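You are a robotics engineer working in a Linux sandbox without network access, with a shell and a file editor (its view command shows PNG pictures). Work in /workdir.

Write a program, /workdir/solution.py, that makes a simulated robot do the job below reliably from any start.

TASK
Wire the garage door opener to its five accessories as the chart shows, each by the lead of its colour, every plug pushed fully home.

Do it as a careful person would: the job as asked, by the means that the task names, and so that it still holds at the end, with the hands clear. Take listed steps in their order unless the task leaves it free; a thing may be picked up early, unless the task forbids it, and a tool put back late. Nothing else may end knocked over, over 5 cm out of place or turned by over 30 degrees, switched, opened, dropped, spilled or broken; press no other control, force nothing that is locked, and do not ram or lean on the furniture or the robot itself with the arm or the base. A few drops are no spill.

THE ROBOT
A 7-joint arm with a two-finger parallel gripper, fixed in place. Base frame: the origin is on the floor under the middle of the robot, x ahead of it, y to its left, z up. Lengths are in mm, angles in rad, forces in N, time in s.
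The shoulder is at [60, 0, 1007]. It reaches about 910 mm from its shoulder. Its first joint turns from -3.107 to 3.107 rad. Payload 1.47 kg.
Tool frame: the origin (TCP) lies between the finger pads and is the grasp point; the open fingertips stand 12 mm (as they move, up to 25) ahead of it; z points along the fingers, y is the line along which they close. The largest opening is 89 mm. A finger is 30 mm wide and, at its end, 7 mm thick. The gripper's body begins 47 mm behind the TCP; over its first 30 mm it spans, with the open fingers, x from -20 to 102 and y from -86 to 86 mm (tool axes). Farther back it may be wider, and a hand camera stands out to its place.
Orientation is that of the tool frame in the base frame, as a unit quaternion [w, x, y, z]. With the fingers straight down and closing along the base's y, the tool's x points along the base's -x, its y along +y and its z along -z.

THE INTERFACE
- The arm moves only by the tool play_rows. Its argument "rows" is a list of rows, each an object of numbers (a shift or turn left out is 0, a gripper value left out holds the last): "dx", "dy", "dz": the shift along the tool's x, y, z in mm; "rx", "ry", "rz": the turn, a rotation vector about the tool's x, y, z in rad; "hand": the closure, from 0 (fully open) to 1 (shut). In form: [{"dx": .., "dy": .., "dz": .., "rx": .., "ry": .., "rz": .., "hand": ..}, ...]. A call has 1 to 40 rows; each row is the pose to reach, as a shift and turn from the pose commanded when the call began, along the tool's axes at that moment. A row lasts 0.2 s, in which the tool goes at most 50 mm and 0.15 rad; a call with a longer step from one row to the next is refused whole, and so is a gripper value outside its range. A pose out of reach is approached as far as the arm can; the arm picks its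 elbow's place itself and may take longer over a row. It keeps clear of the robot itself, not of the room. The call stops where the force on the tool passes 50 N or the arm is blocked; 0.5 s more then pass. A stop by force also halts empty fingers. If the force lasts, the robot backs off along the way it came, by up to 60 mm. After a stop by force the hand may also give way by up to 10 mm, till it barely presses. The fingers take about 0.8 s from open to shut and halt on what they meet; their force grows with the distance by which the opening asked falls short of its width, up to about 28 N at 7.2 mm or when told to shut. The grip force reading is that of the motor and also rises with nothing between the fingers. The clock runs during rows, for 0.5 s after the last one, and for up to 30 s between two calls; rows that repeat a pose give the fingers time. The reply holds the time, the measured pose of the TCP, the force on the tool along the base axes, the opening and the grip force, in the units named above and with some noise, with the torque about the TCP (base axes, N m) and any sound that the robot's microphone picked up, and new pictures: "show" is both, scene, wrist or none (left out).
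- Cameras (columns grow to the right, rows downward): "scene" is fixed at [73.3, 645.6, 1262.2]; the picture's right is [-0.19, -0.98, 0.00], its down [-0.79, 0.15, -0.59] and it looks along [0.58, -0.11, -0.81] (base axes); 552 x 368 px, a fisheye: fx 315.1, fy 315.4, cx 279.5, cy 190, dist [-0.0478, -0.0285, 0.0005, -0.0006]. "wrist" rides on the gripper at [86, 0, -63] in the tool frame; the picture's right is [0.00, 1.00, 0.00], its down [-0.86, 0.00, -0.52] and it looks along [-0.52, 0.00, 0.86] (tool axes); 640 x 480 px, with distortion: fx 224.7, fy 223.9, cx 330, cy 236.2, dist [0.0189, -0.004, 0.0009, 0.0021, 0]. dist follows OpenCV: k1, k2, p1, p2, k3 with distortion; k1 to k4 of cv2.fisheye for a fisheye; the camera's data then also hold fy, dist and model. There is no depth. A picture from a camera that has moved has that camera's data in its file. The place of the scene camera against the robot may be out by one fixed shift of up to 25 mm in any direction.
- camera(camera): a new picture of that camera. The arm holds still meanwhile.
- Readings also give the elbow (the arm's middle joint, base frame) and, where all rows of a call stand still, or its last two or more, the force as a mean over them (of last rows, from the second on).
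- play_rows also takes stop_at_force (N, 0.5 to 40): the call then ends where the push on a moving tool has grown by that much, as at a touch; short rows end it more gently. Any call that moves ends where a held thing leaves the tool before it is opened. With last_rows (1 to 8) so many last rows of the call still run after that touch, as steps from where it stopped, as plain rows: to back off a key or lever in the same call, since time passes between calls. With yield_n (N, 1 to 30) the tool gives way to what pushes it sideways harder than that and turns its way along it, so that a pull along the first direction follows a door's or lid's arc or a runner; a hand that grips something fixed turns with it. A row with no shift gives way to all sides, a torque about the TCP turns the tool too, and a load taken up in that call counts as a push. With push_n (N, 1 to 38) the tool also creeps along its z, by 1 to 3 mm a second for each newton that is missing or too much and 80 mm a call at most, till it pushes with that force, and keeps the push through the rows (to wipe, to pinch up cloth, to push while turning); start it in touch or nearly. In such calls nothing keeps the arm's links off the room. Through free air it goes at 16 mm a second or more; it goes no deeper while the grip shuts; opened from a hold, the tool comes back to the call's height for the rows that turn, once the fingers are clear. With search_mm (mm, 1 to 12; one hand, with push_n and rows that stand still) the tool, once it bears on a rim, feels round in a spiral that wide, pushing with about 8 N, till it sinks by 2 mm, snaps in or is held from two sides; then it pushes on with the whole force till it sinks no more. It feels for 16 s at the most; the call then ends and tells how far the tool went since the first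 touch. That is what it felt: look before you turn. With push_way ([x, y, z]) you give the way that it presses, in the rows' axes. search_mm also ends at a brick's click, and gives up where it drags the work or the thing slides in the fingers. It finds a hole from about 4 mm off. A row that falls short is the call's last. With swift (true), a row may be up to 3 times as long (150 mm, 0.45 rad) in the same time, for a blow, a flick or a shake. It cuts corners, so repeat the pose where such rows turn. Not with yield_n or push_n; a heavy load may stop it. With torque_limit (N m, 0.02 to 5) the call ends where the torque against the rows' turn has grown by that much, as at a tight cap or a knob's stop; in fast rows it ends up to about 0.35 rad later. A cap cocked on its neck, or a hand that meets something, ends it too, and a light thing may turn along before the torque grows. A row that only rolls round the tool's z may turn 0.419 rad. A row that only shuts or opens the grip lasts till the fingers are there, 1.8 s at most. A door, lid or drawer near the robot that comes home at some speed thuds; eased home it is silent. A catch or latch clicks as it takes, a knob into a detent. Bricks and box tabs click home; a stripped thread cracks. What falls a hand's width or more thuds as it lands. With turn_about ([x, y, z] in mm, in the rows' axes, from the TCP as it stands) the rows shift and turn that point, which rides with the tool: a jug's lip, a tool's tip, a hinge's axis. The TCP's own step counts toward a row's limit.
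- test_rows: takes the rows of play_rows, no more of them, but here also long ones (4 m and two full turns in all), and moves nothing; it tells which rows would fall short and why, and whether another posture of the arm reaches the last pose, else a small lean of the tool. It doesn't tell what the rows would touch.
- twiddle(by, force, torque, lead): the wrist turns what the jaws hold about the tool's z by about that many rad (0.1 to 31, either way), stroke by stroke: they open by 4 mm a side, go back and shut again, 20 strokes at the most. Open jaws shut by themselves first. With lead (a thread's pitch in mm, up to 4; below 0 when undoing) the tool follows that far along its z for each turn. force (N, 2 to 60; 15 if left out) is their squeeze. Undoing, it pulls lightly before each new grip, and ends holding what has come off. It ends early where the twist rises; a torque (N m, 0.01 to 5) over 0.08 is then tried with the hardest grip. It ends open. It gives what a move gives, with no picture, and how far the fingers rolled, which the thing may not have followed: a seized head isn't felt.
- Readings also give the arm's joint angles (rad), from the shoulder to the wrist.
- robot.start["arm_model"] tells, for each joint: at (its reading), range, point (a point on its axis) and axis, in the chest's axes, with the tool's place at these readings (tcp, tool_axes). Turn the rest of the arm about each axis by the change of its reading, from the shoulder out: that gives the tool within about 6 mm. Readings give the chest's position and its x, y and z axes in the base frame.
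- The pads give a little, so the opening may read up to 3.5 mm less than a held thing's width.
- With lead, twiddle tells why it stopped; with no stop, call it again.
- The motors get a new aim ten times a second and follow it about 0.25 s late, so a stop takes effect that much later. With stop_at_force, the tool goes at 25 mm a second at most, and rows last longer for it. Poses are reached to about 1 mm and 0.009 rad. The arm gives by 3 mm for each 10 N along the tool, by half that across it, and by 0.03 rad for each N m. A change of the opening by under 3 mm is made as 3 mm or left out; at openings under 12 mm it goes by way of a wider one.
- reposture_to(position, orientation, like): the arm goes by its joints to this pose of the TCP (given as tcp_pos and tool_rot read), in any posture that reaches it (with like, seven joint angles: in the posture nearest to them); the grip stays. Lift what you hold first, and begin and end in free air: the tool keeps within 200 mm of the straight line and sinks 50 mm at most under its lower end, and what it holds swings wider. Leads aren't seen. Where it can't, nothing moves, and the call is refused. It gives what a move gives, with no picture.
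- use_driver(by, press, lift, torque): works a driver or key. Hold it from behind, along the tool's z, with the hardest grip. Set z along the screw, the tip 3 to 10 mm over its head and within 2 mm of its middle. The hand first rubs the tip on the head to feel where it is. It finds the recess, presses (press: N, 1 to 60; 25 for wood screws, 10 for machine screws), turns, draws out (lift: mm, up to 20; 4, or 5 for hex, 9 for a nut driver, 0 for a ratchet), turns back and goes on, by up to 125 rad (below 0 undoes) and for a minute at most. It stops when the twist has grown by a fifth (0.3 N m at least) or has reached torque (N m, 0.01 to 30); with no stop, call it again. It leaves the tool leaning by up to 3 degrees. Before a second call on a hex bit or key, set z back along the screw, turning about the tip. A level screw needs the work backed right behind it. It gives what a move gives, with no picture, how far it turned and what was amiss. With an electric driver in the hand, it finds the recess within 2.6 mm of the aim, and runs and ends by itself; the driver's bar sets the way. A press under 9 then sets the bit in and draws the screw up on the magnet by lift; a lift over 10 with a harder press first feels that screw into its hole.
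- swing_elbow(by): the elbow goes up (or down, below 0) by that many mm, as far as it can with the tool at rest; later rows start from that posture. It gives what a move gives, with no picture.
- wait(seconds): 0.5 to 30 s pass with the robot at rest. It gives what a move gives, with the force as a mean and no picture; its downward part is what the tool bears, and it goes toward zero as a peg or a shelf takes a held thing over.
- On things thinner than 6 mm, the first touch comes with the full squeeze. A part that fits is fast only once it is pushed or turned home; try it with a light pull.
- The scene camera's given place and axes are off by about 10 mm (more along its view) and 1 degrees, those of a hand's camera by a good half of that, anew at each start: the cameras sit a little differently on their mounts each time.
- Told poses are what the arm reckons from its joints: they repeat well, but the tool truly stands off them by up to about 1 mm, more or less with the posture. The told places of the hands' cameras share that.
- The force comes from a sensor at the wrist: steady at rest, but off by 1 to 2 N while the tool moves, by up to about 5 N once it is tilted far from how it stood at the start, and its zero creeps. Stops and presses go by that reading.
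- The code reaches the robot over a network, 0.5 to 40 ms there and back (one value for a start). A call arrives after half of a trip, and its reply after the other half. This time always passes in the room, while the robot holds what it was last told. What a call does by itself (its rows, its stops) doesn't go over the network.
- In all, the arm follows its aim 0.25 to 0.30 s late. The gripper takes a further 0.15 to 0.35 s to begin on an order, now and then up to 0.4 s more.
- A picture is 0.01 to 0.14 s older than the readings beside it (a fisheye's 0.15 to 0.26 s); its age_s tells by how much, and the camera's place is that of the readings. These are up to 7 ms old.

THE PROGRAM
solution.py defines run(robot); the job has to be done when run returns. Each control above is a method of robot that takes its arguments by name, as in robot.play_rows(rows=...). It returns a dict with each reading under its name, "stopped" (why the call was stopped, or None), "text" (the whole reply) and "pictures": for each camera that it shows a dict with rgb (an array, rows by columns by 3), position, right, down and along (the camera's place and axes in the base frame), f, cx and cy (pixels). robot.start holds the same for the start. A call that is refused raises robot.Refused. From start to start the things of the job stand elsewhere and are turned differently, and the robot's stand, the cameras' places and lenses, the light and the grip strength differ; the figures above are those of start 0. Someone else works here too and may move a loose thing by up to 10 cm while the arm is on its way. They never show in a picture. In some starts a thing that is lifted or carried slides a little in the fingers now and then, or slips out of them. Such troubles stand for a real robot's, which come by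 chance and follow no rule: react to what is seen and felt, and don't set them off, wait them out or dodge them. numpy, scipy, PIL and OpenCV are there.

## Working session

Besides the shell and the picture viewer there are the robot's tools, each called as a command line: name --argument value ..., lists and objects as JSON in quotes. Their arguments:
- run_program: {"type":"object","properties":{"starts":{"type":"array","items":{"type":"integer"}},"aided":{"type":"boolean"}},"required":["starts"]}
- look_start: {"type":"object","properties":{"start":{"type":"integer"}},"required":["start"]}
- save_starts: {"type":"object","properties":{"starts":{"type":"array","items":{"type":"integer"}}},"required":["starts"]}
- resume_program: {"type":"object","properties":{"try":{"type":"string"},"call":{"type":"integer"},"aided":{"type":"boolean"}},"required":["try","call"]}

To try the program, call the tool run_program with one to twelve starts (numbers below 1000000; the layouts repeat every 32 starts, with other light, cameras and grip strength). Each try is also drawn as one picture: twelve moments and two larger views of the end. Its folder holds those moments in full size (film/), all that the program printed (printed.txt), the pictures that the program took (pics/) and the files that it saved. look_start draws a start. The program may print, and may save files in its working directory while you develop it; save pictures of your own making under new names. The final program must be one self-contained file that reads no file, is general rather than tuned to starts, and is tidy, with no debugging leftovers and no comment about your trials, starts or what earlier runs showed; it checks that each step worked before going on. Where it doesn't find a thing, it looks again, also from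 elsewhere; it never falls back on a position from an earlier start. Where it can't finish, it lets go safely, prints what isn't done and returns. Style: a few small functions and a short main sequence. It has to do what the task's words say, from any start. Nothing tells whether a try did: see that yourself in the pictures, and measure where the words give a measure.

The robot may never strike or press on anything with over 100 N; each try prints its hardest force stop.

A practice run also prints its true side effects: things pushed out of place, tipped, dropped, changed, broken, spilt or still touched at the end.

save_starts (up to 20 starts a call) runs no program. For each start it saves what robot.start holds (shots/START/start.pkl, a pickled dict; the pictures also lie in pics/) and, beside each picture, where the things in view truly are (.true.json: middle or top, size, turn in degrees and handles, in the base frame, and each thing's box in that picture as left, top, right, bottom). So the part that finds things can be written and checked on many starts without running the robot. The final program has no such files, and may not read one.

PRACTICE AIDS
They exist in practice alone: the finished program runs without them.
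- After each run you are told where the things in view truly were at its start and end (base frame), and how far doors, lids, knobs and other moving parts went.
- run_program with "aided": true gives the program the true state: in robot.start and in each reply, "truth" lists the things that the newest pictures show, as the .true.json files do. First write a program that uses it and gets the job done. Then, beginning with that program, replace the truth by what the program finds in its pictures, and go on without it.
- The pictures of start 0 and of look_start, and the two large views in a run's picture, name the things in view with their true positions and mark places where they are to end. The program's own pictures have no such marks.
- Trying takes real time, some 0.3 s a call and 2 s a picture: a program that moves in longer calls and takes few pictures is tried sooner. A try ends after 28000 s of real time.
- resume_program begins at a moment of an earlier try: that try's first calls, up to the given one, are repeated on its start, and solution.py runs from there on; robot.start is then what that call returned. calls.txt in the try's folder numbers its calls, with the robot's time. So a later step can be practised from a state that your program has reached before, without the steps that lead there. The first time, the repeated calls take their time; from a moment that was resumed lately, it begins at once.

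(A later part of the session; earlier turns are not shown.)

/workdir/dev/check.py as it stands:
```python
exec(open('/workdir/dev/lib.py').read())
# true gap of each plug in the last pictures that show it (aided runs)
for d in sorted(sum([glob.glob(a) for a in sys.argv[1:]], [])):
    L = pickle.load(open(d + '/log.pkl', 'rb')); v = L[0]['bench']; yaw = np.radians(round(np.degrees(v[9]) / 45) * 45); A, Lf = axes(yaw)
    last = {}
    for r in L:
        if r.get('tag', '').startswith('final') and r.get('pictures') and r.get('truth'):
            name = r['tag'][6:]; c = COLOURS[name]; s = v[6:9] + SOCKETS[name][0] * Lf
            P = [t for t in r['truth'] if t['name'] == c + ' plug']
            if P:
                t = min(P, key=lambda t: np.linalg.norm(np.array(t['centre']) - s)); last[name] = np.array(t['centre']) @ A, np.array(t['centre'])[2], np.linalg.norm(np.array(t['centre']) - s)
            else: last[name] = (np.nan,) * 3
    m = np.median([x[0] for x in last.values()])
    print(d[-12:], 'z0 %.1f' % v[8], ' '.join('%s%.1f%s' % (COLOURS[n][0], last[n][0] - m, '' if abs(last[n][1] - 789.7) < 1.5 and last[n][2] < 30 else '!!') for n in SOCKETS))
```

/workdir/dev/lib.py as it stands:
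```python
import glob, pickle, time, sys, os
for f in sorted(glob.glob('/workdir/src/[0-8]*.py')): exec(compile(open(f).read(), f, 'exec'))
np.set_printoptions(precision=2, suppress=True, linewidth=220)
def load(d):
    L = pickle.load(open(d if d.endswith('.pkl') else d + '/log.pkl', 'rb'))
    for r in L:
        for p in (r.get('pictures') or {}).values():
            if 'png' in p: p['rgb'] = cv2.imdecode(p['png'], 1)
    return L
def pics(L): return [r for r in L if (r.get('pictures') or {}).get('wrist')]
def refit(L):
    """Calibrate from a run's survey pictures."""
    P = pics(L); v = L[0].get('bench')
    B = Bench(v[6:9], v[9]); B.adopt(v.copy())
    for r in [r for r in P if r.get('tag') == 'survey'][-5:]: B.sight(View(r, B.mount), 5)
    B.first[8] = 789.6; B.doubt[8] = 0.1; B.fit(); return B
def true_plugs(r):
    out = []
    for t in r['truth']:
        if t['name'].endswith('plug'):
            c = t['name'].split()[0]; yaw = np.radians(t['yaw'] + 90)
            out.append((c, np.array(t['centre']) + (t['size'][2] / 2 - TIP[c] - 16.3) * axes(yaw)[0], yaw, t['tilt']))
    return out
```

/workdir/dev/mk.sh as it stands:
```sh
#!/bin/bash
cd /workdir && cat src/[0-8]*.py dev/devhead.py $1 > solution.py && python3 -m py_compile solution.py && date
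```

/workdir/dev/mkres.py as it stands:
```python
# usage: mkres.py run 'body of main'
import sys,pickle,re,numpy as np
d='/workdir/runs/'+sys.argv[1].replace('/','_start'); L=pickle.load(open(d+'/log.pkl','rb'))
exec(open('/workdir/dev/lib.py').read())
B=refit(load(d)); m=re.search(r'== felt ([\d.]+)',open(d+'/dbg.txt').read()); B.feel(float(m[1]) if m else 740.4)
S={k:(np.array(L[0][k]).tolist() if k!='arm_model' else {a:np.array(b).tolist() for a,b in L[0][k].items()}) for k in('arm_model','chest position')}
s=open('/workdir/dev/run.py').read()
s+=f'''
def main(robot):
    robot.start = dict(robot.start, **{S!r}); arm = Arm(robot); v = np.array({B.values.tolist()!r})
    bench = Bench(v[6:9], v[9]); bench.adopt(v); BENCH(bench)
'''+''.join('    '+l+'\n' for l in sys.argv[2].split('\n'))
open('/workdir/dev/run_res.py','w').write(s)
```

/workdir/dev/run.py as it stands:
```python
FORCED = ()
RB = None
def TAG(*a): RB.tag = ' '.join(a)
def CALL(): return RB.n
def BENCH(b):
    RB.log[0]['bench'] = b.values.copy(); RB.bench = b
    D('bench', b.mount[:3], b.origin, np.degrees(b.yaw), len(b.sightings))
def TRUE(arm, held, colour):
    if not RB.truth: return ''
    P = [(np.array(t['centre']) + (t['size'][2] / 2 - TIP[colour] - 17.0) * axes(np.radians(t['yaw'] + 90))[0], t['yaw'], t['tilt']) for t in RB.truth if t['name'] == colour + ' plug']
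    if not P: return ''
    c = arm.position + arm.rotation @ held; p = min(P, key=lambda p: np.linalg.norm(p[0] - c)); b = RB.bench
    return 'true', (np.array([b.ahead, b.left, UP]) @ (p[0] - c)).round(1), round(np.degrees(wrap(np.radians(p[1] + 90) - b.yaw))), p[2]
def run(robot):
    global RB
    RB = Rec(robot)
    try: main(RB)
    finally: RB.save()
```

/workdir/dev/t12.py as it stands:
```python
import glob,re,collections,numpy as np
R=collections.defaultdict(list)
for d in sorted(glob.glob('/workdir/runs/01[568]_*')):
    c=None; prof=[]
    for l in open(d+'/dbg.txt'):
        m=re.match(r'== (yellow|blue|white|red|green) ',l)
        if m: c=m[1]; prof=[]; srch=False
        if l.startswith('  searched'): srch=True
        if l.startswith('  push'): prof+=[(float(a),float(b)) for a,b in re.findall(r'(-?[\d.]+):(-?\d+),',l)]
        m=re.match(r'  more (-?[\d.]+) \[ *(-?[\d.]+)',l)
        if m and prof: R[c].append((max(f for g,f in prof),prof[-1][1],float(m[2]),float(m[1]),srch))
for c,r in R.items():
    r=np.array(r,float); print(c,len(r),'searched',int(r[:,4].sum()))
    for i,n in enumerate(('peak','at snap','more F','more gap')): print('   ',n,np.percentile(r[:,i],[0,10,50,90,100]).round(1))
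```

run_program --starts '[215,247,279,311,236,240,252,255,239,219,224,225]' --aided true

```text
start 215: the program ran to its end; ended at 1034 s after 532 calls; force stops 0; side effects: none; picture: runs/023_start215/film.png
truly, at the start (base frame, mm): yellow lead middle [97.0, 497.0, 744.0]; blue lead middle [225.0, 319.0, 743.0]; blue plug middle [307.0, 388.0, 747.0], turned -64.0 degrees; blue plug middle [330.0, 341.0, 747.0], turned -64.0 degrees; white lead middle [81.0, 392.0, 743.0]; white plug middle [183.0, 423.0, 747.0], turned -59.0 degrees; white plug middle [157.0, 467.0, 747.0], turned -59.0 degrees; red lead middle [347.0, 171.0, 743.0]; red plug middle [350.0, 277.0, 747.0], turned -16.0 degrees; red plug middle [400.0, 262.0, 747.0], turned -16.0 degrees; green lead middle [410.0, 46.0, 742.0]; green plug middle [430.0, 152.0, 747.0], turned -25.0 degrees; green plug middle [477.0, 131.0, 747.0], turned -25.0 degrees
truly, at the end (base frame, mm): yellow lead middle [160.0, 514.0, 764.0]; yellow plug middle [305.0, 503.0, 789.0], turned -45.0 degrees; yellow plug middle [157.0, 652.0, 790.0], turned -44.0 degrees; blue lead middle [356.0, 325.0, 762.0]; blue plug middle [337.0, 471.0, 790.0], turned -44.0 degrees; blue plug middle [503.0, 305.0, 790.0], turned -45.0 degrees; white lead middle [230.0, 444.0, 763.0]; white plug middle [369.0, 440.0, 790.0], turned -45.0 degrees; white plug middle [227.0, 581.0, 790.0], turned -45.0 degrees; red lead middle [425.0, 259.0, 761.0]; red plug middle [399.0, 405.0, 789.0], turned -42.0 degrees; red plug middle [570.0, 236.0, 790.0], turned -45.0 degrees; green lead middle [479.0, 219.0, 772.0]; green plug middle [433.0, 376.0, 790.0], turned -45.0 degrees; green plug middle [636.0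, 173.0, 790.0], turned -45.0 degrees
All ten plugs are home.

start 247: the program ran to its end; ended at 930 s after 501 calls; force stops 0; side effects: none; picture: runs/023_start247/film.png
truly, at the start (base frame, mm): yellow lead middle [97.0, 497.0, 744.0]; yellow plug middle [179.0, 572.0, 747.0], turned -25.0 degrees; yellow plug middle [132.0, 595.0, 747.0], turned -25.0 degrees; blue lead middle [225.0, 319.0, 743.0]; blue plug middle [307.0, 388.0, 747.0], turned -64.0 degrees; blue plug middle [330.0, 341.0, 747.0], turned -64.0 degrees; white lead middle [81.0, 392.0, 743.0]; white plug middle [183.0, 423.0, 747.0], turned -59.0 degrees; white plug middle [157.0, 467.0, 747.0], turned -59.0 degrees; red lead middle [347.0, 171.0, 743.0]; red plug middle [350.0, 277.0, 747.0], turned -16.0 degrees; red plug middle [400.0, 262.0, 747.0], turned -16.0 degrees; green lead middle [410.0, 46.0, 742.0]; green plug middle [430.0, 152.0, 747.0], turned -25.0 degrees; green plug middle [477.0, 131.0, 747.0], turned -25.0 degrees
truly, at the end (base frame, mm): yellow lead middle [160.0, 515.0, 764.0]; yellow plug middle [305.0, 504.0, 790.0], turned -45.0 degrees; yellow plug middle [157.0, 652.0, 790.0], turned -45.0 degrees; blue lead middle [357.0, 325.0, 762.0]; blue plug middle [337.0, 471.0, 790.0], turned -44.0 degrees; blue plug middle [503.0, 305.0, 790.0], turned -45.0 degrees; white lead middle [230.0, 444.0, 762.0]; white plug middle [368.0, 440.0, 789.0], turned -45.0 degrees; white plug middle [227.0, 581.0, 790.0], turned -45.0 degrees; red lead middle [424.0, 261.0, 761.0]; red plug middle [399.0, 406.0, 790.0], turned -45.0 degrees; red plug middle [570.0, 236.0, 790.0], turned -46.0 degrees; green lead middle [479.0, 219.0, 771.0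]; green plug middle [432.0, 376.0, 790.0], turned -45.0 degrees; green plug middle [636.0, 173.0, 790.0], turned -46.0 degrees
All ten plugs are home.

start 279: the program ran to its end; ended at 960 s after 508 calls; force stops 0; side effects: none; picture: runs/023_start279/film.png
truly, at the start (base frame, mm): yellow lead middle [97.0, 497.0, 744.0]; yellow plug middle [179.0, 572.0, 747.0], turned -25.0 degrees; yellow plug middle [132.0, 595.0, 747.0], turned -25.0 degrees; blue lead middle [225.0, 319.0, 743.0]; blue plug middle [307.0, 388.0, 747.0], turned -64.0 degrees; blue plug middle [330.0, 341.0, 747.0], turned -64.0 degrees; white lead middle [81.0, 392.0, 743.0]; white plug middle [183.0, 423.0, 747.0], turned -59.0 degrees; white plug middle [157.0, 467.0, 747.0], turned -59.0 degrees; red lead middle [347.0, 171.0, 743.0]; red plug middle [350.0, 277.0, 747.0], turned -16.0 degrees; red plug middle [400.0, 262.0, 747.0], turned -16.0 degrees; green lead middle [410.0, 46.0, 742.0]; green plug middle [430.0, 152.0, 747.0], turned -25.0 degrees; green plug middle [477.0, 131.0, 747.0], turned -25.0 degrees
truly, at the end (base frame, mm): yellow lead middle [160.0, 515.0, 765.0]; yellow plug middle [305.0, 503.0, 790.0], turned -45.0 degrees; yellow plug middle [157.0, 652.0, 790.0], turned -45.0 degrees; blue lead middle [357.0, 325.0, 762.0]; blue plug middle [337.0, 471.0, 790.0], turned -44.0 degrees; blue plug middle [503.0, 305.0, 790.0], turned -45.0 degrees; white lead middle [230.0, 443.0, 763.0]; white plug middle [368.0, 440.0, 790.0], turned -45.0 degrees; white plug middle [227.0, 581.0, 790.0], turned -44.0 degrees; red lead middle [424.0, 261.0, 761.0]; red plug middle [399.0, 406.0, 790.0], turned -45.0 degrees; red plug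 middle [570.0, 236.0, 790.0], turned -45.0 degrees; green lead middle [479.0, 219.0, 771.0]; green plug middle [433.0, 376.0, 790.0], turned -44.0 degrees; green plug middle [636.0, 173.0, 790.0], turned -46.0 degrees
All ten plugs are home.

start 311: the program ran to its end; ended at 923 s after 493 calls; force stops 0; side effects: none; picture: runs/023_start311/film.png
truly, at the start (base frame, mm): yellow lead middle [97.0, 497.0, 744.0]; yellow plug middle [179.0, 572.0, 747.0], turned -25.0 degrees; yellow plug middle [132.0, 595.0, 747.0], turned -25.0 degrees; blue lead middle [225.0, 319.0, 743.0]; blue plug middle [307.0, 388.0, 747.0], turned -64.0 degrees; blue plug middle [330.0, 341.0, 747.0], turned -64.0 degrees; white lead middle [81.0, 392.0, 743.0]; white plug middle [183.0, 423.0, 747.0], turned -59.0 degrees; white plug middle [157.0, 467.0, 747.0], turned -59.0 degrees; red lead middle [347.0, 171.0, 743.0]; red plug middle [350.0, 277.0, 747.0], turned -16.0 degrees; red plug middle [400.0, 262.0, 747.0], turned -16.0 degrees; green lead middle [410.0, 46.0, 742.0]; green plug middle [430.0, 152.0, 747.0], turned -25.0 degrees; green plug middle [477.0, 131.0, 747.0], turned -25.0 degrees
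truly, at the end (base frame, mm): yellow lead middle [160.0, 515.0, 764.0]; yellow plug middle [305.0, 504.0, 790.0], turned -45.0 degrees; yellow plug middle [157.0, 652.0, 790.0], turned -45.0 degrees; blue lead middle [357.0, 325.0, 762.0]; blue plug middle [337.0, 471.0, 790.0], turned -44.0 degrees; blue plug middle [503.0, 305.0, 790.0], turned -45.0 degrees; white lead middle [230.0, 444.0, 763.0]; white plug middle [368.0, 440.0, 790.0], turned -45.0 degrees; white plug middle [227.0, 581.0, 790.0], turned -45.0 degrees; red lead middle [424.0, 261.0, 761.0]; red plug middle [399.0, 406.0, 790.0], turned -45.0 degrees; red plug middle [570.0, 236.0, 790.0], turned -46.0 degrees; green lead middle [479.0, 219.0, 771.0]; green plug middle [433.0, 376.0, 790.0], turned -45.0 degrees; green plug middle [636.0, 173.0, 790.0], turned -46.0 degrees
All ten plugs are home.

start 236: the program ran to its end; ended at 1072 s after 555 calls; force stops 0; side effects: none; picture: runs/023_start236/film.png
truly, at the start (base frame, mm): yellow lead middle [93.0, 511.0, 744.0]; yellow plug middle [172.0, 585.0, 747.0], turned -33.0 degrees; yellow plug middle [129.0, 612.0, 747.0], turned -32.0 degrees; blue lead middle [320.0, 275.0, 743.0]; blue plug middle [356.0, 376.0, 747.0], turned -33.0 degrees; blue plug middle [400.0, 348.0, 747.0], turned -34.0 degrees; white lead middle [135.0, 429.0, 743.0]; white plug middle [236.0, 482.0, 747.0], turned -50.0 degrees; white plug middle [194.0, 505.0, 748.0], turned -57.0 degrees; red lead middle [329.0, 204.0, 744.0]; red plug middle [399.0, 283.0, 748.0], turned -57.0 degrees; red plug middle [430.0, 238.0, 747.0], turned -57.0 degrees; green lead middle [435.0, 114.0, 743.0]; green plug middle [500.0, 200.0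, 747.0], turned -51.0 degrees; green plug middle [533.0, 160.0, 747.0], turned -51.0 degrees
truly, at the end (base frame, mm): yellow lead middle [163.0, 511.0, 765.0]; yellow plug middle [305.0, 504.0, 790.0], turned -45.0 degrees; yellow plug middle [157.0, 652.0, 790.0], turned -45.0 degrees; blue lead middle [357.0, 325.0, 762.0]; blue plug middle [337.0, 471.0, 790.0], turned -45.0 degrees; white lead middle [230.0, 443.0, 762.0]; white plug middle [368.0, 440.0, 789.0], turned -46.0 degrees; white plug middle [227.0, 581.0, 790.0], turned -44.0 degrees; red lead middle [424.0, 261.0, 761.0]; red plug middle [570.0, 236.0, 790.0], turned -46.0 degrees; green lead middle [479.0, 219.0, 771.0]; green plug middle [636.0, 173.0, 790.0], turned -46.0 degrees; wiring chart middle [401.0, 807.0, 873.0], turned -27.0 degrees
All ten plugs are home.

start 240: the program ran to its end; ended at 1287 s after 652 calls; force stops 0; side effects: none; picture: runs/023_start240/film.png
truly, at the start (base frame, mm): yellow lead middle [72.0, 519.0, 743.0]; yellow plug middle [140.0, 603.0, 748.0], turned -26.0 degrees; yellow plug middle [93.0, 625.0, 747.0], turned -25.0 degrees; blue lead middle [181.0, 334.0, 744.0]; blue plug middle [261.0, 409.0, 747.0], turned -60.0 degrees; blue plug middle [282.0, 362.0, 747.0], turned -61.0 degrees; white lead middle [144.0, 459.0, 744.0]; white plug middle [249.0, 489.0, 747.0], turned -59.0 degrees; white plug middle [219.0, 532.0, 747.0], turned -62.0 degrees; red lead middle [237.0, 250.0, 743.0]; red plug middle [323.0, 310.0, 747.0], turned -70.0 degrees; red plug middle [342.0, 261.0, 747.0], turned -70.0 degrees; green lead middle [328.0, 141.0, 743.0]; green plug middle [392.0, 228.0, 747.0], turned -50.0 degrees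; green plug middle [425.0, 188.0, 747.0], turned -50.0 degrees
truly, at the end (base frame, mm): yellow lead middle [128.0, 546.0, 765.0]; yellow plug middle [270.0, 539.0, 790.0], turned -45.0 degrees; yellow plug middle [121.0, 687.0, 790.0], turned -44.0 degrees; blue lead middle [321.0, 360.0, 762.0]; blue plug middle [301.0, 507.0, 790.0], turned -44.0 degrees; blue plug middle [467.0, 341.0, 790.0], turned -45.0 degrees; white lead middle [195.0, 479.0, 762.0]; white plug middle [333.0, 475.0, 790.0], turned -45.0 degrees; white plug middle [192.0, 616.0, 790.0], turned -44.0 degrees; red lead middle [389.0, 295.0, 761.0]; red plug middle [364.0, 441.0, 789.0], turned -43.0 degrees; red plug middle [535.0, 271.0, 790.0], turned -45.0 degrees; green lead middle [443.0, 254.0, 771.0]; green plug middle [397.0, 412.0, 790.0], turned -45.0 degrees; green plug middle [601.0, 208.0, 790.0], turned -46.0 degrees; wiring chart middle [407.0, 921.0, 873.0], turned -46.0 degrees
All ten plugs are home.

start 252: the program ran to its end; ended at 1036 s after 548 calls; force stops 0; side effects: none; picture: runs/023_start252/film.png
truly, at the start (base frame, mm): yellow lead middle [404.0, 464.0, 744.0]; yellow plug middle [511.0, 478.0, 747.0], turned -68.0 degrees; yellow plug middle [492.0, 527.0, 747.0], turned -69.0 degrees; blue lead middle [353.0, 147.0, 743.0]; blue plug middle [459.0, 165.0, 747.0], turned -94.0 degrees; blue plug middle [455.0, 114.0, 747.0], turned -94.0 degrees; white lead middle [363.0, 425.0, 743.0]; white plug middle [453.0, 366.0, 747.0], turned -109.0 degrees; white plug middle [470.0, 416.0, 748.0], turned -109.0 degrees; red lead middle [378.0, 22.0, 743.0]; red plug middle [483.0, 33.0, 747.0], turned -99.0 degrees; red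 plug middle [475.0, -19.0, 747.0], turned -99.0 degrees; green lead middle [416.0, -101.0, 743.0]; green plug middle [524.0, -105.0, 747.0], turned -106.0 degrees; green plug middle [509.0, -155.0, 747.0], turned -106.0 degrees
truly, at the end (base frame, mm): yellow lead middle [477.0, 396.0, 765.0]; yellow plug middle [572.0, 290.0, 790.0], turned -90.0 degrees; yellow plug middle [572.0, 500.0, 790.0], turned -90.0 degrees; blue lead middle [482.0, 128.0, 762.0]; blue plug middle [571.0, 245.0, 790.0], turned -89.0 degrees; blue plug middle [571.0, 10.0, 790.0], turned -90.0 degrees; white lead middle [476.0, 301.0, 763.0]; white plug middle [571.0, 200.0, 790.0], turned -91.0 degrees; white plug middle [571.0, 400.0, 790.0], turned -89.0 degrees; red lead middle [484.0, 34.0, 760.0]; red plug middle [569.0, 155.0, 789.0], turned -90.0 degrees; red plug middle [569.0, -87.0, 790.0], turned -91.0 degrees; green lead middle [493.0, -34.0, 771.0]; green plug middle [572.0, 110.0, 790.0], turned -90.0 degrees; green plug middle [572.0, -178.0, 790.0], turned -91.0 degrees; wiring chart middle [946.0, 610.0, 873.0], turned -90.0 degrees
All ten plugs are home.

start 255: the program ran to its end; ended at 1030 s after 525 calls; force stops 0; side effects: none; picture: runs/023_start255/film.png
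truly, at the start (base frame, mm): yellow lead middle [32.0, 500.0, 744.0]; yellow plug middle [73.0, 600.0, 747.0], turned -9.0 degrees; yellow plug middle [22.0, 608.0, 747.0], turned -9.0 degrees; blue lead middle [207.0, 371.0, 743.0]; blue plug middle [279.0, 449.0, 747.0], turned -54.0 degrees; blue plug middle [310.0, 407.0, 747.0], turned -55.0 degrees; white lead middle [108.0, 481.0, 743.0]; white plug middle [199.0, 539.0, 747.0], turned -44.0 degrees; white plug middle [161.0, 574.0, 747.0], turned -43.0 degrees; red lead middle [281.0, 297.0, 744.0]; red plug middle [378.0, 339.0, 747.0], turned -80.0 degrees; red plug middle [387.0, 288.0, 747.0], turned -80.0 degrees; green lead middle [452.0, 137.0, 743.0]; green plug middle [531.0, 211.0, 747.0], turned -61.0 degrees; green plug middle [556.0, 165.0, 747.0], turned -61.0 degrees
truly, at the end (base frame, mm): yellow lead middle [128.0, 547.0, 765.0]; yellow plug middle [270.0, 539.0, 790.0], turned -45.0 degrees; yellow plug middle [121.0, 687.0, 790.0], turned -45.0 degrees; blue lead middle [321.0, 361.0, 762.0]; blue plug middle [301.0, 507.0, 790.0], turned -44.0 degrees; blue plug middle [467.0, 341.0, 790.0], turned -45.0 degrees; white lead middle [195.0, 479.0, 763.0]; white plug middle [333.0, 475.0, 790.0], turned -45.0 degrees; white plug middle [192.0, 616.0, 790.0], turned -44.0 degrees; red lead middle [388.0, 296.0, 761.0]; red plug middle [535.0, 271.0, 790.0], turned -46.0 degrees; green lead middle [443.0, 255.0, 772.0]; green plug middle [601.0, 208.0, 790.0], turned -46.0 degrees; wiring chart middle [273.0, 923.0, 873.0], turned -53.0 degrees
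All ten plugs are home.

start 239: the program ran to its end; ended at 1649 s after 821 calls; force stops 0; side effects: none; picture: runs/023_start239/film.png
truly, at the start (base frame, mm): blue lead middle [200.0, 369.0, 744.0]; blue plug middle [278.0, 455.0, 748.0], turned -50.0 degrees; blue plug middle [288.0, 408.0, 747.0], turned -48.0 degrees; white lead middle [264.0, 413.0, 744.0]; white plug middle [308.0, 509.0, 747.0], turned -7.0 degrees; white plug middle [255.0, 521.0, 747.0], turned -12.0 degrees; red lead middle [342.0, 342.0, 745.0]; red plug middle [352.0, 447.0, 747.0], turned -19.0 degrees; red plug middle [400.0, 430.0, 747.0], turned -21.0 degrees; green lead middle [518.0, 171.0, 743.0]; green plug middle [569.0, 266.0, 747.0], turned -42.0 degrees; green plug middle [607.0, 231.0, 747.0], turned -42.0 degrees
truly, at the end (base frame, mm): yellow lead middle [164.0, 582.0, 765.0]; yellow plug middle [305.0, 574.0, 790.0], turned -45.0 degrees; yellow plug middle [157.0, 723.0, 790.0], turned -45.0 degrees; blue lead middle [351.0, 402.0, 759.0]; blue plug middle [337.0, 541.0, 790.0], turned -43.0 degrees; white lead middle [249.0, 507.0, 765.0]; white plug middle [369.0, 510.0, 790.0], turned -45.0 degrees; white plug middle [227.0, 652.0, 790.0], turned -46.0 degrees
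All ten plugs are home.

start 219: the program ran to its end; ended at 974 s after 507 calls; force stops 0; side effects: none; picture: runs/023_start219/film.png
truly, at the start (base frame, mm): yellow lead middle [333.0, 360.0, 743.0]; yellow plug middle [440.0, 369.0, 747.0], turned -71.0 degrees; yellow plug middle [424.0, 418.0, 747.0], turned -71.0 degrees; blue lead middle [392.0, 251.0, 743.0]; blue plug middle [497.0, 229.0, 747.0], turned -116.0 degrees; blue plug middle [474.0, 182.0, 747.0], turned -116.0 degrees; white lead middle [407.0, 313.0, 746.0]; white plug middle [511.0, 275.0, 747.0], turned -101.0 degrees; white plug middle [520.0, 326.0, 747.0], turned -101.0 degrees; red lead middle [432.0, 44.0, 743.0]; red plug middle [534.0, 18.0, 747.0], turned -118.0 degrees; red plug middle [509.0, -28.0, 747.0], turned -119.0 degrees; green lead middle [290.0, -87.0, 741.0]; green plug middle [396.0, -102.0, 747.0], turned -112.0 degrees; green plug middle [377.0, -150.0, 747.0], turned -112.0 degrees
truly, at the end (base frame, mm): yellow lead middle [476.0, 345.0, 767.0]; yellow plug middle [572.0, 240.0, 790.0], turned -90.0 degrees; yellow plug middle [572.0, 450.0, 790.0], turned -90.0 degrees; blue lead middle [482.0, 78.0, 763.0]; blue plug middle [571.0, 195.0, 790.0], turned -89.0 degrees; blue plug middle [571.0, -40.0, 790.0], turned -91.0 degrees; white lead middle [473.0, 251.0, 764.0]; white plug middle [571.0, 150.0, 790.0], turned -90.0 degrees; white plug middle [571.0, 350.0, 790.0], turned -89.0 degrees; red lead middle [484.0, -15.0, 761.0]; red plug middle [570.0, 105.0, 790.0], turned -90.0 degrees; red plug middle [570.0, -137.0, 790.0], turned -91.0 degrees; green lead middle [493.0, -84.0, 771.0]; green plug middle [572.0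, 60.0, 790.0], turned -90.0 degrees; green plug middle [572.0, -228.0, 790.0], turned -91.0 degrees; wiring chart middle [855.0, 490.0, 873.0], turned -81.0 degrees
All ten plugs are home.

start 224: the program ran to its end; ended at 1354 s after 675 calls; force stops 0; side effects: none; picture: runs/023_start224/film.png
truly, at the start (base frame, mm): yellow lead middle [393.0, 542.0, 743.0]; yellow plug middle [500.0, 525.0, 747.0], turned -85.0 degrees; blue lead middle [404.0, 201.0, 743.0]; blue plug middle [510.0, 215.0, 747.0], turned -96.0 degrees; blue plug middle [504.0, 163.0, 747.0], turned -97.0 degrees; white lead middle [368.0, 283.0, 744.0]; white plug middle [466.0, 327.0, 747.0], turned -51.0 degrees; white plug middle [434.0, 367.0, 747.0], turned -51.0 degrees; red lead middle [361.0, 22.0, 744.0]; red plug middle [427.0, 101.0, 747.0], turned -55.0 degrees; red plug middle [465.0, 60.0, 747.0], turned -56.0 degrees; green lead middle [323.0, -5.0, 743.0]; green plug middle [436.0, -21.0, 748.0], turned -109.0 degrees; green plug middle [404.0, -67.0, 747.0], turned -112.0 degrees
truly, at the end (base frame, mm): yellow lead middle [477.0, 446.0, 765.0]; yellow plug middle [572.0, 340.0, 790.0], turned -90.0 degrees; yellow plug middle [572.0, 550.0, 790.0], turned -90.0 degrees; blue lead middle [482.0, 177.0, 762.0]; blue plug middle [571.0, 295.0, 790.0], turned -89.0 degrees; white lead middle [477.0, 351.0, 763.0]; white plug middle [571.0, 250.0, 790.0], turned -91.0 degrees; white plug middle [572.0, 450.0, 790.0], turned -90.0 degrees; red lead middle [488.0, 79.0, 763.0]; red plug middle [570.0, 205.0, 790.0], turned -90.0 degrees; green plug middle [572.0, 160.0, 790.0], turned -90.0 degrees; wiring chart middle [889.0, 623.0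, 873.0], turned -85.0 degrees
All ten plugs are home.

start 225: the program ran to its end; ended at 1183 s after 619 calls; force stops 0; side effects: none; picture: runs/023_start225/film.png
truly, at the start (base frame, mm): yellow lead middle [-1.0, 563.0, 743.0]; yellow plug middle [97.0, 605.0, 747.0], turned -53.0 degrees; yellow plug middle [66.0, 647.0, 747.0], turned -53.0 degrees; blue lead middle [226.0, 324.0, 743.0]; blue plug middle [296.0, 406.0, 748.0], turned -54.0 degrees; blue plug middle [326.0, 363.0, 747.0], turned -55.0 degrees; white lead middle [200.0, 360.0, 744.0]; white plug middle [258.0, 452.0, 747.0], turned -17.0 degrees; white plug middle [208.0, 467.0, 747.0], turned -17.0 degrees; red lead middle [386.0, 185.0, 744.0]; red plug middle [395.0, 290.0, 747.0], turned -18.0 degrees; red plug middle [445.0, 274.0, 747.0], turned -18.0 degrees; green lead middle [434.0, 146.0, 744.0]; green plug middle [498.0, 234.0, 748.0], turned -48.0 degrees; green plug middle [529.0, 193.0, 747.0], turned -50.0 degrees
truly, at the end (base frame, mm): yellow lead middle [128.0, 547.0, 765.0]; yellow plug middle [270.0, 539.0, 790.0], turned -45.0 degrees; yellow plug middle [121.0, 687.0, 790.0], turned -44.0 degrees; blue lead middle [321.0, 361.0, 762.0]; blue plug middle [301.0, 507.0, 790.0], turned -45.0 degrees; blue plug middle [468.0, 341.0, 790.0], turned -45.0 degrees; white lead middle [195.0, 479.0, 763.0]; white plug middle [333.0, 475.0, 790.0], turned -45.0 degrees; white plug middle [192.0, 616.0, 790.0], turned -44.0 degrees; red lead middle [389.0, 296.0, 761.0]; red plug middle [364.0, 442.0, 790.0], turned -45.0 degrees; red plug middle [535.0, 271.0, 790.0], turned -45.0 degrees; green lead middle [443.0, 255.0, 771.0];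 green plug middle [397.0, 412.0, 790.0], turned -45.0 degrees; green plug middle [601.0, 208.0, 790.0], turned -46.0 degrees; wiring chart middle [340.0, 992.0, 873.0], turned -39.0 degrees
All ten plugs are home.
```

```bash
cd /workdir && python3 dev/check.py 'runs/023*' | cut -c1-160; python3 dev/t12.py >/dev/null; sed 's/01\[568\]_/023_/' dev/t12.py > /tmp/t12b.py && python3 /tmp/t12b.py | grep -v "peak\|at snap"; python3 dev/sum.py 'runs/023*' -bad | cut -c1-200 | head -70
```

```text
023_start215 z0 789.2 y-0.0 b-0.0 w0.7 r-2.8 g0.7 y0.7 w-0.0 b0.0 r-1.4 g0.7
023_start219 z0 791.1 y1.0 b0.0 w0.0 r-1.0 g1.0 y1.0 w0.0 b0.0 r-1.0 g1.0
023_start224 z0 788.2 y0.5 b-0.5 w-0.5 r-1.5 g0.5 y0.5 w0.5 b-0.5 r-1.5 g0.5
023_start225 z0 790.3 y0.7 b0.0 w0.0 r-1.4 g0.7 y0.0 w0.0 b0.7 r-1.4 g0.7
023_start236 z0 788.1 y0.7 b-0.0 w-0.0 r-2.1 g0.7 y0.7 w-0.0 b0.0 r-1.4 g0.7
023_start239 z0 790.4 y0.0 b-0.7 w0.0 r-2.1 g0.7 y0.7 w0.0 b-0.7 r-2.1 g0.0
023_start240 z0 792.1 y0.7 b0.0 w0.0 r-2.1 g0.7 y0.0 w0.0 b0.0 r-1.4 g0.7
023_start247 z0 789.8 y0.7 b0.0 w0.0 r-2.1 g0.0 y0.7 w0.0 b0.0 r-1.4 g0.7
023_start252 z0 791.1 y1.0 b0.0 w0.0 r-2.0 g1.0 y1.0 w0.0 b0.0 r-2.0 g1.0
023_start255 z0 789.8 y0.7 b0.0 w0.0 r-1.4 g0.7 y0.0 w0.0 b0.0 r-1.4 g0.7
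023_start279 z0 789.8 y0.0 b0.0 w0.0 r-2.1 g0.7 y0.7 w0.0 b0.0 r-1.4 g0.7
023_start311 z0 787.4 y0.7 b-0.0 w-0.0 r-2.1 g0.7 y0.7 w-0.0 b0.0 r-1.4 g0.7
yellow 24 searched 3
    more F [22.  23.1 25.4 27.9 30.5]
    more gap [-1.4 -0.9  0.3  1.   1.3]
green 24 searched 2
    more F [20.  22.3 24.4 26.6 27.8]
    more gap [-5.5 -0.4  0.3  1.4  2.3]
red 24 searched 16
    more F [22.2 22.2 24.7 27.  30. ]
    more gap [-0.8  0.   0.8  1.9  2.7]
white 24 searched 0
    more F [22.  22.8 24.1 26.4 30.7]
    more gap [-2.2 -1.8 -1.1  0.3  2.3]
blue 24 searched 0
    more F [22.  23.2 24.8 26.4 33.7]
    more gap [-0.1  0.2  0.9  1.3  1.7]
##### runs/023_start215
yellow beam sender #49  71,275,21,0.98, 55,226,21,0.72 | T0.6,-0.1,-0.4,0,90 | rise 3.35 | levelled 8.64 False | p11.2:12,2,-2 | SEARCH 8.99[-22.9 -0.0 -0.6] | max35 OK | max31 OK | g-0.9
red backup battery #168  115,-149,28,0.96, 140,-104,29,0.79 | T0.1,0.1,-0.5,0,90 | rise 2.35 | p5.5:12,-1,-2 | SEARCH 2.89[-16.8 0.6 -0.2] | max12 OK | max27 OK | g1.2
red port 4 #314  134,-109,69,0.79 | FLIP | T1.2,-0.1,-0.6,0,90 | rise 3.35 | levelled 8.64 False | p9.0:14,-1,-1 | SEARCH 7.49[-21.4 0.0 -0.3 ] | c6 | max23 OK | max25 OK | g2.7
yellow port 1 #433  52,229,3,0.78 | T0.,-0.,-0.6,0,90 | rise 2.85 | levelled 7.35 False | p10.2:11,0,-2 | SEARCH 7.33[-21.3 1.0 -0.6] | max24 OK | max25 OK | g0.1
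final False | wall control 0.86 3.18 -0.07
##### runs/023_start219
red backup battery #127  73,-179,-30,0.96, 49,-134,-28,0.97 | FLIP | T0.6,-0.5,-0.5,0,90 | p6.4:11,0,-3 | SEARCH 3.07[-17.0 -0.4 0.0] | OK | max22 OK | g1.8
red port 4 #258  48,-145,33,1.0 | FLIP | T-0.,-0.8,-0.7,0,90 | p6.5:12,1,-1 | SEARCH 5.00[-19. -0.4 -0.6] | max20 OK | max25 OK | g0.8
final False | beam sender 0.69 -2.62 0.54
##### runs/023_start224
unhook white #48 116 77 150,117,40,0.99,120,75,36,0.91 | park at [127. -54.] | FLIP | cl4 e0,0:0 s0.98 | laid!
unhook green #114  149 -270  150,-271,-18,0.98 | park at [ 96. -141.] | REFUSED reposture_to it found no way there; nothing moved | REFUSED reposture_to it found no way there; nothing moved | REFUSED 
green beam receiver #381  89,-316,21,0.99 | park at [ 90. -329.] | weak close view [0.4] 0.36 | cl204 e-70,-0:4 s0.99 | touch 4.00 | w 0.00
##### runs/023_start225
unhook white #79 143 -39 144,-39,-13,0.88 | park at [82. 37.] | FLIP | cl124 e-20,-0:0 s0.95 | laid
unhook red #159  122 -309  116,-309,-12,0.89 | park at [ 77. -221.] | FLIP | cl12 e0,0:12 s1.00 | laid
white wall control #281 109,82,20,0.92,81,36,28,0.97 | FLIP | T-1.7,-0.3,-0.7,0,90 | p6.6:5,0,-1 | max18 OK | max24 OK | g0.2 | note 311 {'out of reach, approached as far as the arm can': 'row 8 (row 
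red port 4 #396  98,-176,33,0.96 | FLIP | T-0.,0.2,-0.,0,90 | p6.3:12,1,-1 | SEARCH 4.90[-18.9 0.1 -0.3] | max14 OK | max23 OK | g0.9
##### runs/023_start236
yellow beam sender #105  61,291,15,1.0, 65,241,11,0.79 | T1.2,-0.6,-0.7,0,90 | rise 2.85 | levelled 7.35 False | p9.6:13,3,-1 | SEARCH 7.67[-21.6 -1.1 -0.7] | max27 OK | max27 OK | g0.0
green beam receiver #154  96,-313,-5,0.98, 91,-262,-6,0.97 | T-0.8,-1.3,-0.3,0,90 | rise 4.35 | levelled 11.22 False | p11.2:13,-2,-3 | SEARCH 9.97[-23.9 -1.2 -1.6] | max36 OK | max20 OK | g-5.5
red port 4 #352  94,-143,47,0.98 | FLIP | T-0.3,-1.5,-0.7,0,90 | p6.1:12,1,-2 | SEARCH 5.03[-19.0 -1.0 0.1] | max19 OK | max25 OK | g0.4
##### runs/023_start239
red backup battery #108  47,-80,24,0.97, 69,-35,28,0.98 | T-0.7,0.2,0.1,0,90 | p5.2:12,-1,-2 | SEARCH 4.24[-18.2 -0.2 0.1] | max19 OK | max28 OK | g-0.2
white wall control #172 103,66,67,0.99, 53,-100,26,0.98 | way 0.26 -0.60 | cl4 e0,0:0 s0.91 | touch -1.50 | putting back None 15.30 [ 0.25 -0.31 0.91] | laid
white wall control #223  23,-79,-53,0.69 | park at [150. 102.] | way None None
white wall control #225  23,-79,-53,0.69 | park at [150. 102.] | way None None
white wall control #227  23,-80,-52,0.72 | tug [126. 9.] cost 428.04 w 0.00
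white wall control #241  24,-78,-53,0.64 | park at [150. 102.] | way None None
blue port 2 #267  73,108,-2,0.99,89,1,-7,0.9 | nohole | T-0.2,0.8,0.4,1,87 | rise 2.35 | p7.7:4,0,-1 | max31 OK | max34 OK | g0.1 | REFUSED reposture_to it found no way there; nothing moved
red port 4 #311  59,-48,-25,0.88 | cl76 e0,-25:0 s0.84 | T0.1,-0.3,-0.8,-1,90 | rise 3.35 | levelled 8.64 False | p8.5:17,1,-5 | SEARCH 8.90[-22.9 0.4 6.2] | putting back None 15.30 [ 0.8 -0.2 -0.5] |
red port 4 #347 112,-92,10,0.6 | FLIP | weak close view [] 0.28 | cl140 e-20,0:0 s0.60 | touch 3.88 | w 2.40
red port 4 #370  49,-88,-132,0.7 | way None None
red port 4 #372  50,-85,-144,0.66 | way None None
red port 4 #378  39,-74,83,0.78 | way None None
red port 4 #380  38,-74,83,0.78 | way None None
red port 4 #386  41,-73,63,0.76 | way 0.26 -0.60 | cl376 e-60,0:0 s0.80 | touch -1.34 | w 0.00
red port 4 #417  27,-26,69,0.73 | way None None
white wall control #435 31,-2,67,0.67 | park at [150. 147.] | way None None
white wall control #437 31,-3,67,0.68 | park at [150. 147.] | way None None
white wall control #439 31,-3,67,0.68 | tug [101. -8.] cost 72.69 w 3.30 | tugged False
white wall control #455 102,38,73,0.89 | park at [ 90. 140.] | FLIP | weak close view [0.44] 0.44 | cl280 e20,-0:0 s0.89 | laid
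white port 3 #547 87,69,85,0.75 | FLIP | cl24 e0,0:24 s0.72 | w 20.70 | w 21.30
white port 3 #568 87,68,85,0.65 | FLIP | cl56 e10,0:8 s0.67 | w 21.30 | w 21.30
white port 3 #590 87,66,85,0.6 | tug [138. -42.] cost 479.28 w 3.30 | tugged True | note 602 {'heard': 'thud'}
final False | port 4 -0.11 10.11 -27.86
##### runs/023_start240
unhook white #84 115 233 113,231,37,0.96 | park at [ 65. 121.] | FLIP | cl132 e0,25:0 s0.98 | laid
red backup battery #262  155,-158,-39,0.92, 132,-113,-39,0.89 | FLIP | T-0.9,-0.1,-1.1,0,90 | p6.4:12,-0,-2 | SEARCH 5.72[-19.7 -0.6 -0.2] | max18 OK | max24 OK | g1.1
red port 4 #413  94,-115,53,0.97 | FLIP | T1.1,-0.6,-0.5,0,90 | rise 2.60 | levelled 6.70 False | p8.4:16,2,-1 | SEARCH 8.23[-22.2 -0.8 0.1] | c4 | max22 OK | max24 OK | g2.4
##### runs/023_start247
red port 4 #290  134,-107,67,0.96 | FLIP | T0.,0.1,-1.1,0,93 | rise 2.10 | p6.2:12,1,-2 | SEARCH 4.93[-18.9 -1.1 -0.4] | max18 OK | max25 OK | g0.4
green port 5 #442  90,-321,20,0.98 | FLIP | T0.6,-0.2,-0.6,0,97 | p15.0:13,1,-3 | SEARCH 8.54[-22.5 -0.5 -1.9 ] | max19 OK | max22 OK | g0.2
##### runs/023_start252
red backup battery #214  107,-218,-10,0.99, 100,-167,-7,0.99 | FLIP | T0.4,-0.2,-0.4,0,90 | p5.9:11,-1,-2 | SEARCH 5.36[-19.3 0.5 0.6] | max22 OK | max30 OK | g0.1
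##### runs/023_start255
red backup battery #189  105,-171,-37,0.99, 77,-128,-35,0.98 | FLIP | T-0.3,-0.3,-0.7,0,90 | p6.9:14,1,-3 | SEARCH 5.96[-19.9 -0.6 0.3 ] | max21 OK | max23 OK | g1.4
red port 4 #327  71,-140,38,0.98 | FLIP | T-0.9,-0.8,-1.3,0,90 | p5.3:14,1,-2 | SEARCH 4.40[-18.4 -0.5 -0.0] | max21 OK | max22 OK | g-0.0
##### runs/023_start279
red backup battery #163  115,-147,28,0.98, 140,-103,30,0.89 | T0.1,0.8,-0.1,1,90 | p5.9:11,0,-3 | SEARCH 3.45[-17.4 -1.2 -0.2] | OK | max25 OK | g1.9
red port 4 #304  134,-108,68,0.88 | FLIP | T-0.4,0.3,-0.,1,90 | p5.9:14,1,-1 | SEARCH 4.95[-18.9 -1.3 -1.0] | max18 OK | max25 OK | g0.7
final False | beam sender 0.77 -3.25 1.21
##### runs/023_start311
red port 4 #291  134,-108,67,0.95 | FLIP | T-0.1,0.7,-0.6,0,90 | p5.2:14,1,-3 | SEARCH 4.82[-18.8 0.1 0.2] | max13 OK | max22 OK | g0.8
```

```bash
cd /workdir && grep -A22 "== red port 4 call 314" runs/023_start215/dbg.txt | cut -c1-200; python3 - <<'E'
import pickle
for d,a in (('023_start215',314),('023_start240',413)):
    L=pickle.load(open(f'/workdir/runs/{d}/log.pkl','rb'))
    print([(r['call'],round(r['gripper_width']),r.get('heard')) for r in L[a+30:a+62] if 'gripper_width' in r and (r.get('heard') or r['gripper_width']>20)][:4])
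E
grep -h "pressed" runs/*/dbg.txt | awk '{print $2}' | sort -n | tr '\n' ' '
```

```text
== red port 4 call 314 [(array([ 134., -109.]), 69, 0.79)]
  way 0.26 -0.00 [ 1.04  0.41 -0.65  1.94 -2.52 -0.96 -1.94]
  clutter 0.00 entry 0.00 0.00 0.00 score 1.00
  touched 740.65 -0.04
  width 15.30 27.60
  hole [-0.   -0.06  0.21] w 15.30 F [-0.29 -0.1  -0.28] ('true', array([ 1.2, -0.1, -0.6]), 0, 90)
  rise 3.35
  levelled 8.64 False
  push 9.1:8,-1,2 9.0:14,-1,-1 no snap
  push  no snap
  note 337 {'the tool went since the first touch': [0.5, 0.7, 0.2]}
  searched 7.49 [ 10.34 -10.44  -8.01] [-21.49   0.03  -0.3 ]
  caught -8.73 -14.37
  note 351 {'heard': 'snap'}
  push 7.6:12,-10,-4 7.5:11,-8,-2 7.5:17,-7,-5 7.4:16,-5,-1 7.2:20,-4,-3 7.2:20,-3,-1 6.7:23,-3,-2 6.7:23,-2,-2 2.7:20,-1,1 SNAP
  push 2.7:25,-0,-2 SNAP
  more 2.70 [25.07 -0.2  -1.6 ]
  eased 2.83 [  8.55 -10.56  -3.44]
== white wall control call 359 [(array([147., 115.]), -56, 0.77)]
== blue entry keypad call 363 [(array([83., -8.]), -11, 0.87)]
  way 0.26 0.00 [ 0.48  0.42  0.75  1.91  2.52 -0.78  0.98]
  clutter 0.00 entry 0.00 0.00 0.00 score 0.99
  touched 740.70 0.01
[(351, 15, 'snap'), (354, 24, None), (355, 24, None), (356, 24, None)]
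[(450, 15, 'snap'), (453, 24, None), (454, 24, None), (455, 24, None)]
-5.37 -5.37 -5.22 -4.97 -4.92 -4.83 -4.79 -4.76 -4.72 -4.63 -4.53 -4.44 -4.40 -4.20 -4.05 -1.90 -1.71 -1.65 -1.60 -1.55 -1.51 -1.47 -1.45 -1.43 -1.41 -1.40 -1.33 -1.30 -1.29 -1.28 -1.24 -1.22 -1.19 -1.19 -1.12 -1.12 -1.12 -1.12 -1.08 -1.08 -1.07 -1.05 -1.00 -0.99 -0.97 -0.96 -0.94 -0.93 -0.93 -0.93 -0.92 -0.92 -0.91 -0.91 -0.90 -0.87 -0.86 -0.84 -0.83 -0.82 -0.79 -0.75 -0.67 -0.65 -0.63 -0.61 -0.61 -0.59 -0.53 -0.49 -0.47 -0.40 -0.38 -0.36 -0.33 -0.17 -0.09 -0.01 0.64 0.73 0.74 0.76 1.23 1.25 1.39 1.64 2.43 2.44 2.62 2.63 2.80 2.82 2.91 2.98 3.18 3.37 3.61 3.79 3.87 3.93 3.97 4.05 4.13 4.19 4.26 4.36 4.36 4.44 4.45 5.18 6.71 8.52 8.73 
```

```bash
cd /workdir && python3 dev/mkres.py 023/215 'def red():
    r = robot.camera(camera="wrist")
    return [(t["centre"], t["yaw"], t["tilt"]) for t in r["truth"] if t["name"] == "red plug" and t["centre"][2] > 780]
print("start", red())
arm.move(opening=OPENING, rest=1)
print("open", red())
print(press(arm, bench, bench.sockets["port 4"]), DBG)
let_go(arm, bench)
print(inspect(arm, bench, "port 4"), red())' && bash dev/mk.sh dev/run_res.py
```

```text
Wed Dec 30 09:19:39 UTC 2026
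```

resume_program --try "023_start215" --call 353 --aided true

```text
start 215: the program ran to its end; ended at 706 s after 29 calls; force stops 0; side effects: none; picture: runs/024_start215/film.png
truly, at the start (base frame, mm): yellow lead middle [97.0, 497.0, 744.0]; blue lead middle [225.0, 319.0, 743.0]; blue plug middle [307.0, 388.0, 747.0], turned -64.0 degrees; blue plug middle [330.0, 341.0, 747.0], turned -64.0 degrees; white lead middle [81.0, 392.0, 743.0]; white plug middle [183.0, 423.0, 747.0], turned -59.0 degrees; white plug middle [157.0, 467.0, 747.0], turned -59.0 degrees; red lead middle [347.0, 171.0, 743.0]; red plug middle [350.0, 277.0, 747.0], turned -16.0 degrees; red plug middle [400.0, 262.0, 747.0], turned -16.0 degrees; green lead middle [410.0, 46.0, 742.0]; green plug middle [430.0, 152.0, 747.0], turned -25.0 degrees; green plug middle [477.0, 131.0, 747.0], turned -25.0 degrees
truly, at the end (base frame, mm): yellow lead middle [82.0, 557.0, 754.0]; yellow plug middle [179.0, 575.0, 747.0], turned -42.0 degrees; yellow plug middle [157.0, 652.0, 790.0], turned -45.0 degrees; blue lead middle [243.0, 377.0, 755.0]; blue plug middle [337.0, 472.0, 790.0], turned -45.0 degrees; blue plug middle [324.0, 386.0, 747.0], turned -55.0 degrees; white lead middle [112.0, 493.0, 756.0]; white plug middle [191.0, 425.0, 747.0], turned -100.0 degrees; white plug middle [227.0, 581.0, 790.0], turned -45.0 degrees; red lead middle [424.0, 261.0, 762.0]; red plug middle [399.0, 407.0, 790.0], turned -45.0 degrees; red plug middle [570.0, 236.0, 790.0], turned -45.0 degrees; green lead middle [545.0, 73.0, 755.0]; green plug middle [543.0, 157.0, 747.0], turned -27.0 degrees; green plug middle [636.0, 173.0, 790.0], turned -45.0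 degrees
start [([399.0, 406.0, 788.0], -45.0, 95), ([570.0, 236.0, 790.0], -45.0, 90)]
open [([399.0, 406.0, 789.0], -45.0, 94), ([570.0, 236.0, 790.0], -45.0, 90)]
home ['bench [-0.54  2.26 -8.66] [377.53 447.69 790.7 ] 45.00 0', '  push 10.1:1,1,-0 5.7:1,1,-0 0.4:1,0,-0 -0.4:8,-0,-2 -0.5:15,0,-3 -0.5:14,-1,-1 -0.6:18,0,-2 -0.9:22,0,-2 -1.0:28,-0,-4 -1.1:28,-1,-2 -1.0:32,-0,-2 -1.0:38,-0,-5 -1.4:37,0,-3 -1.4:42,0,-4 no snap', '  pressed -1.43', '  eased -0.98 [4.88 0.25 0.51]']
-1.1330162187549302 [([399.0, 407.0, 790.0], -45.0, 90), ([570.0, 236.0, 790.0], -45.0, 90)]
```

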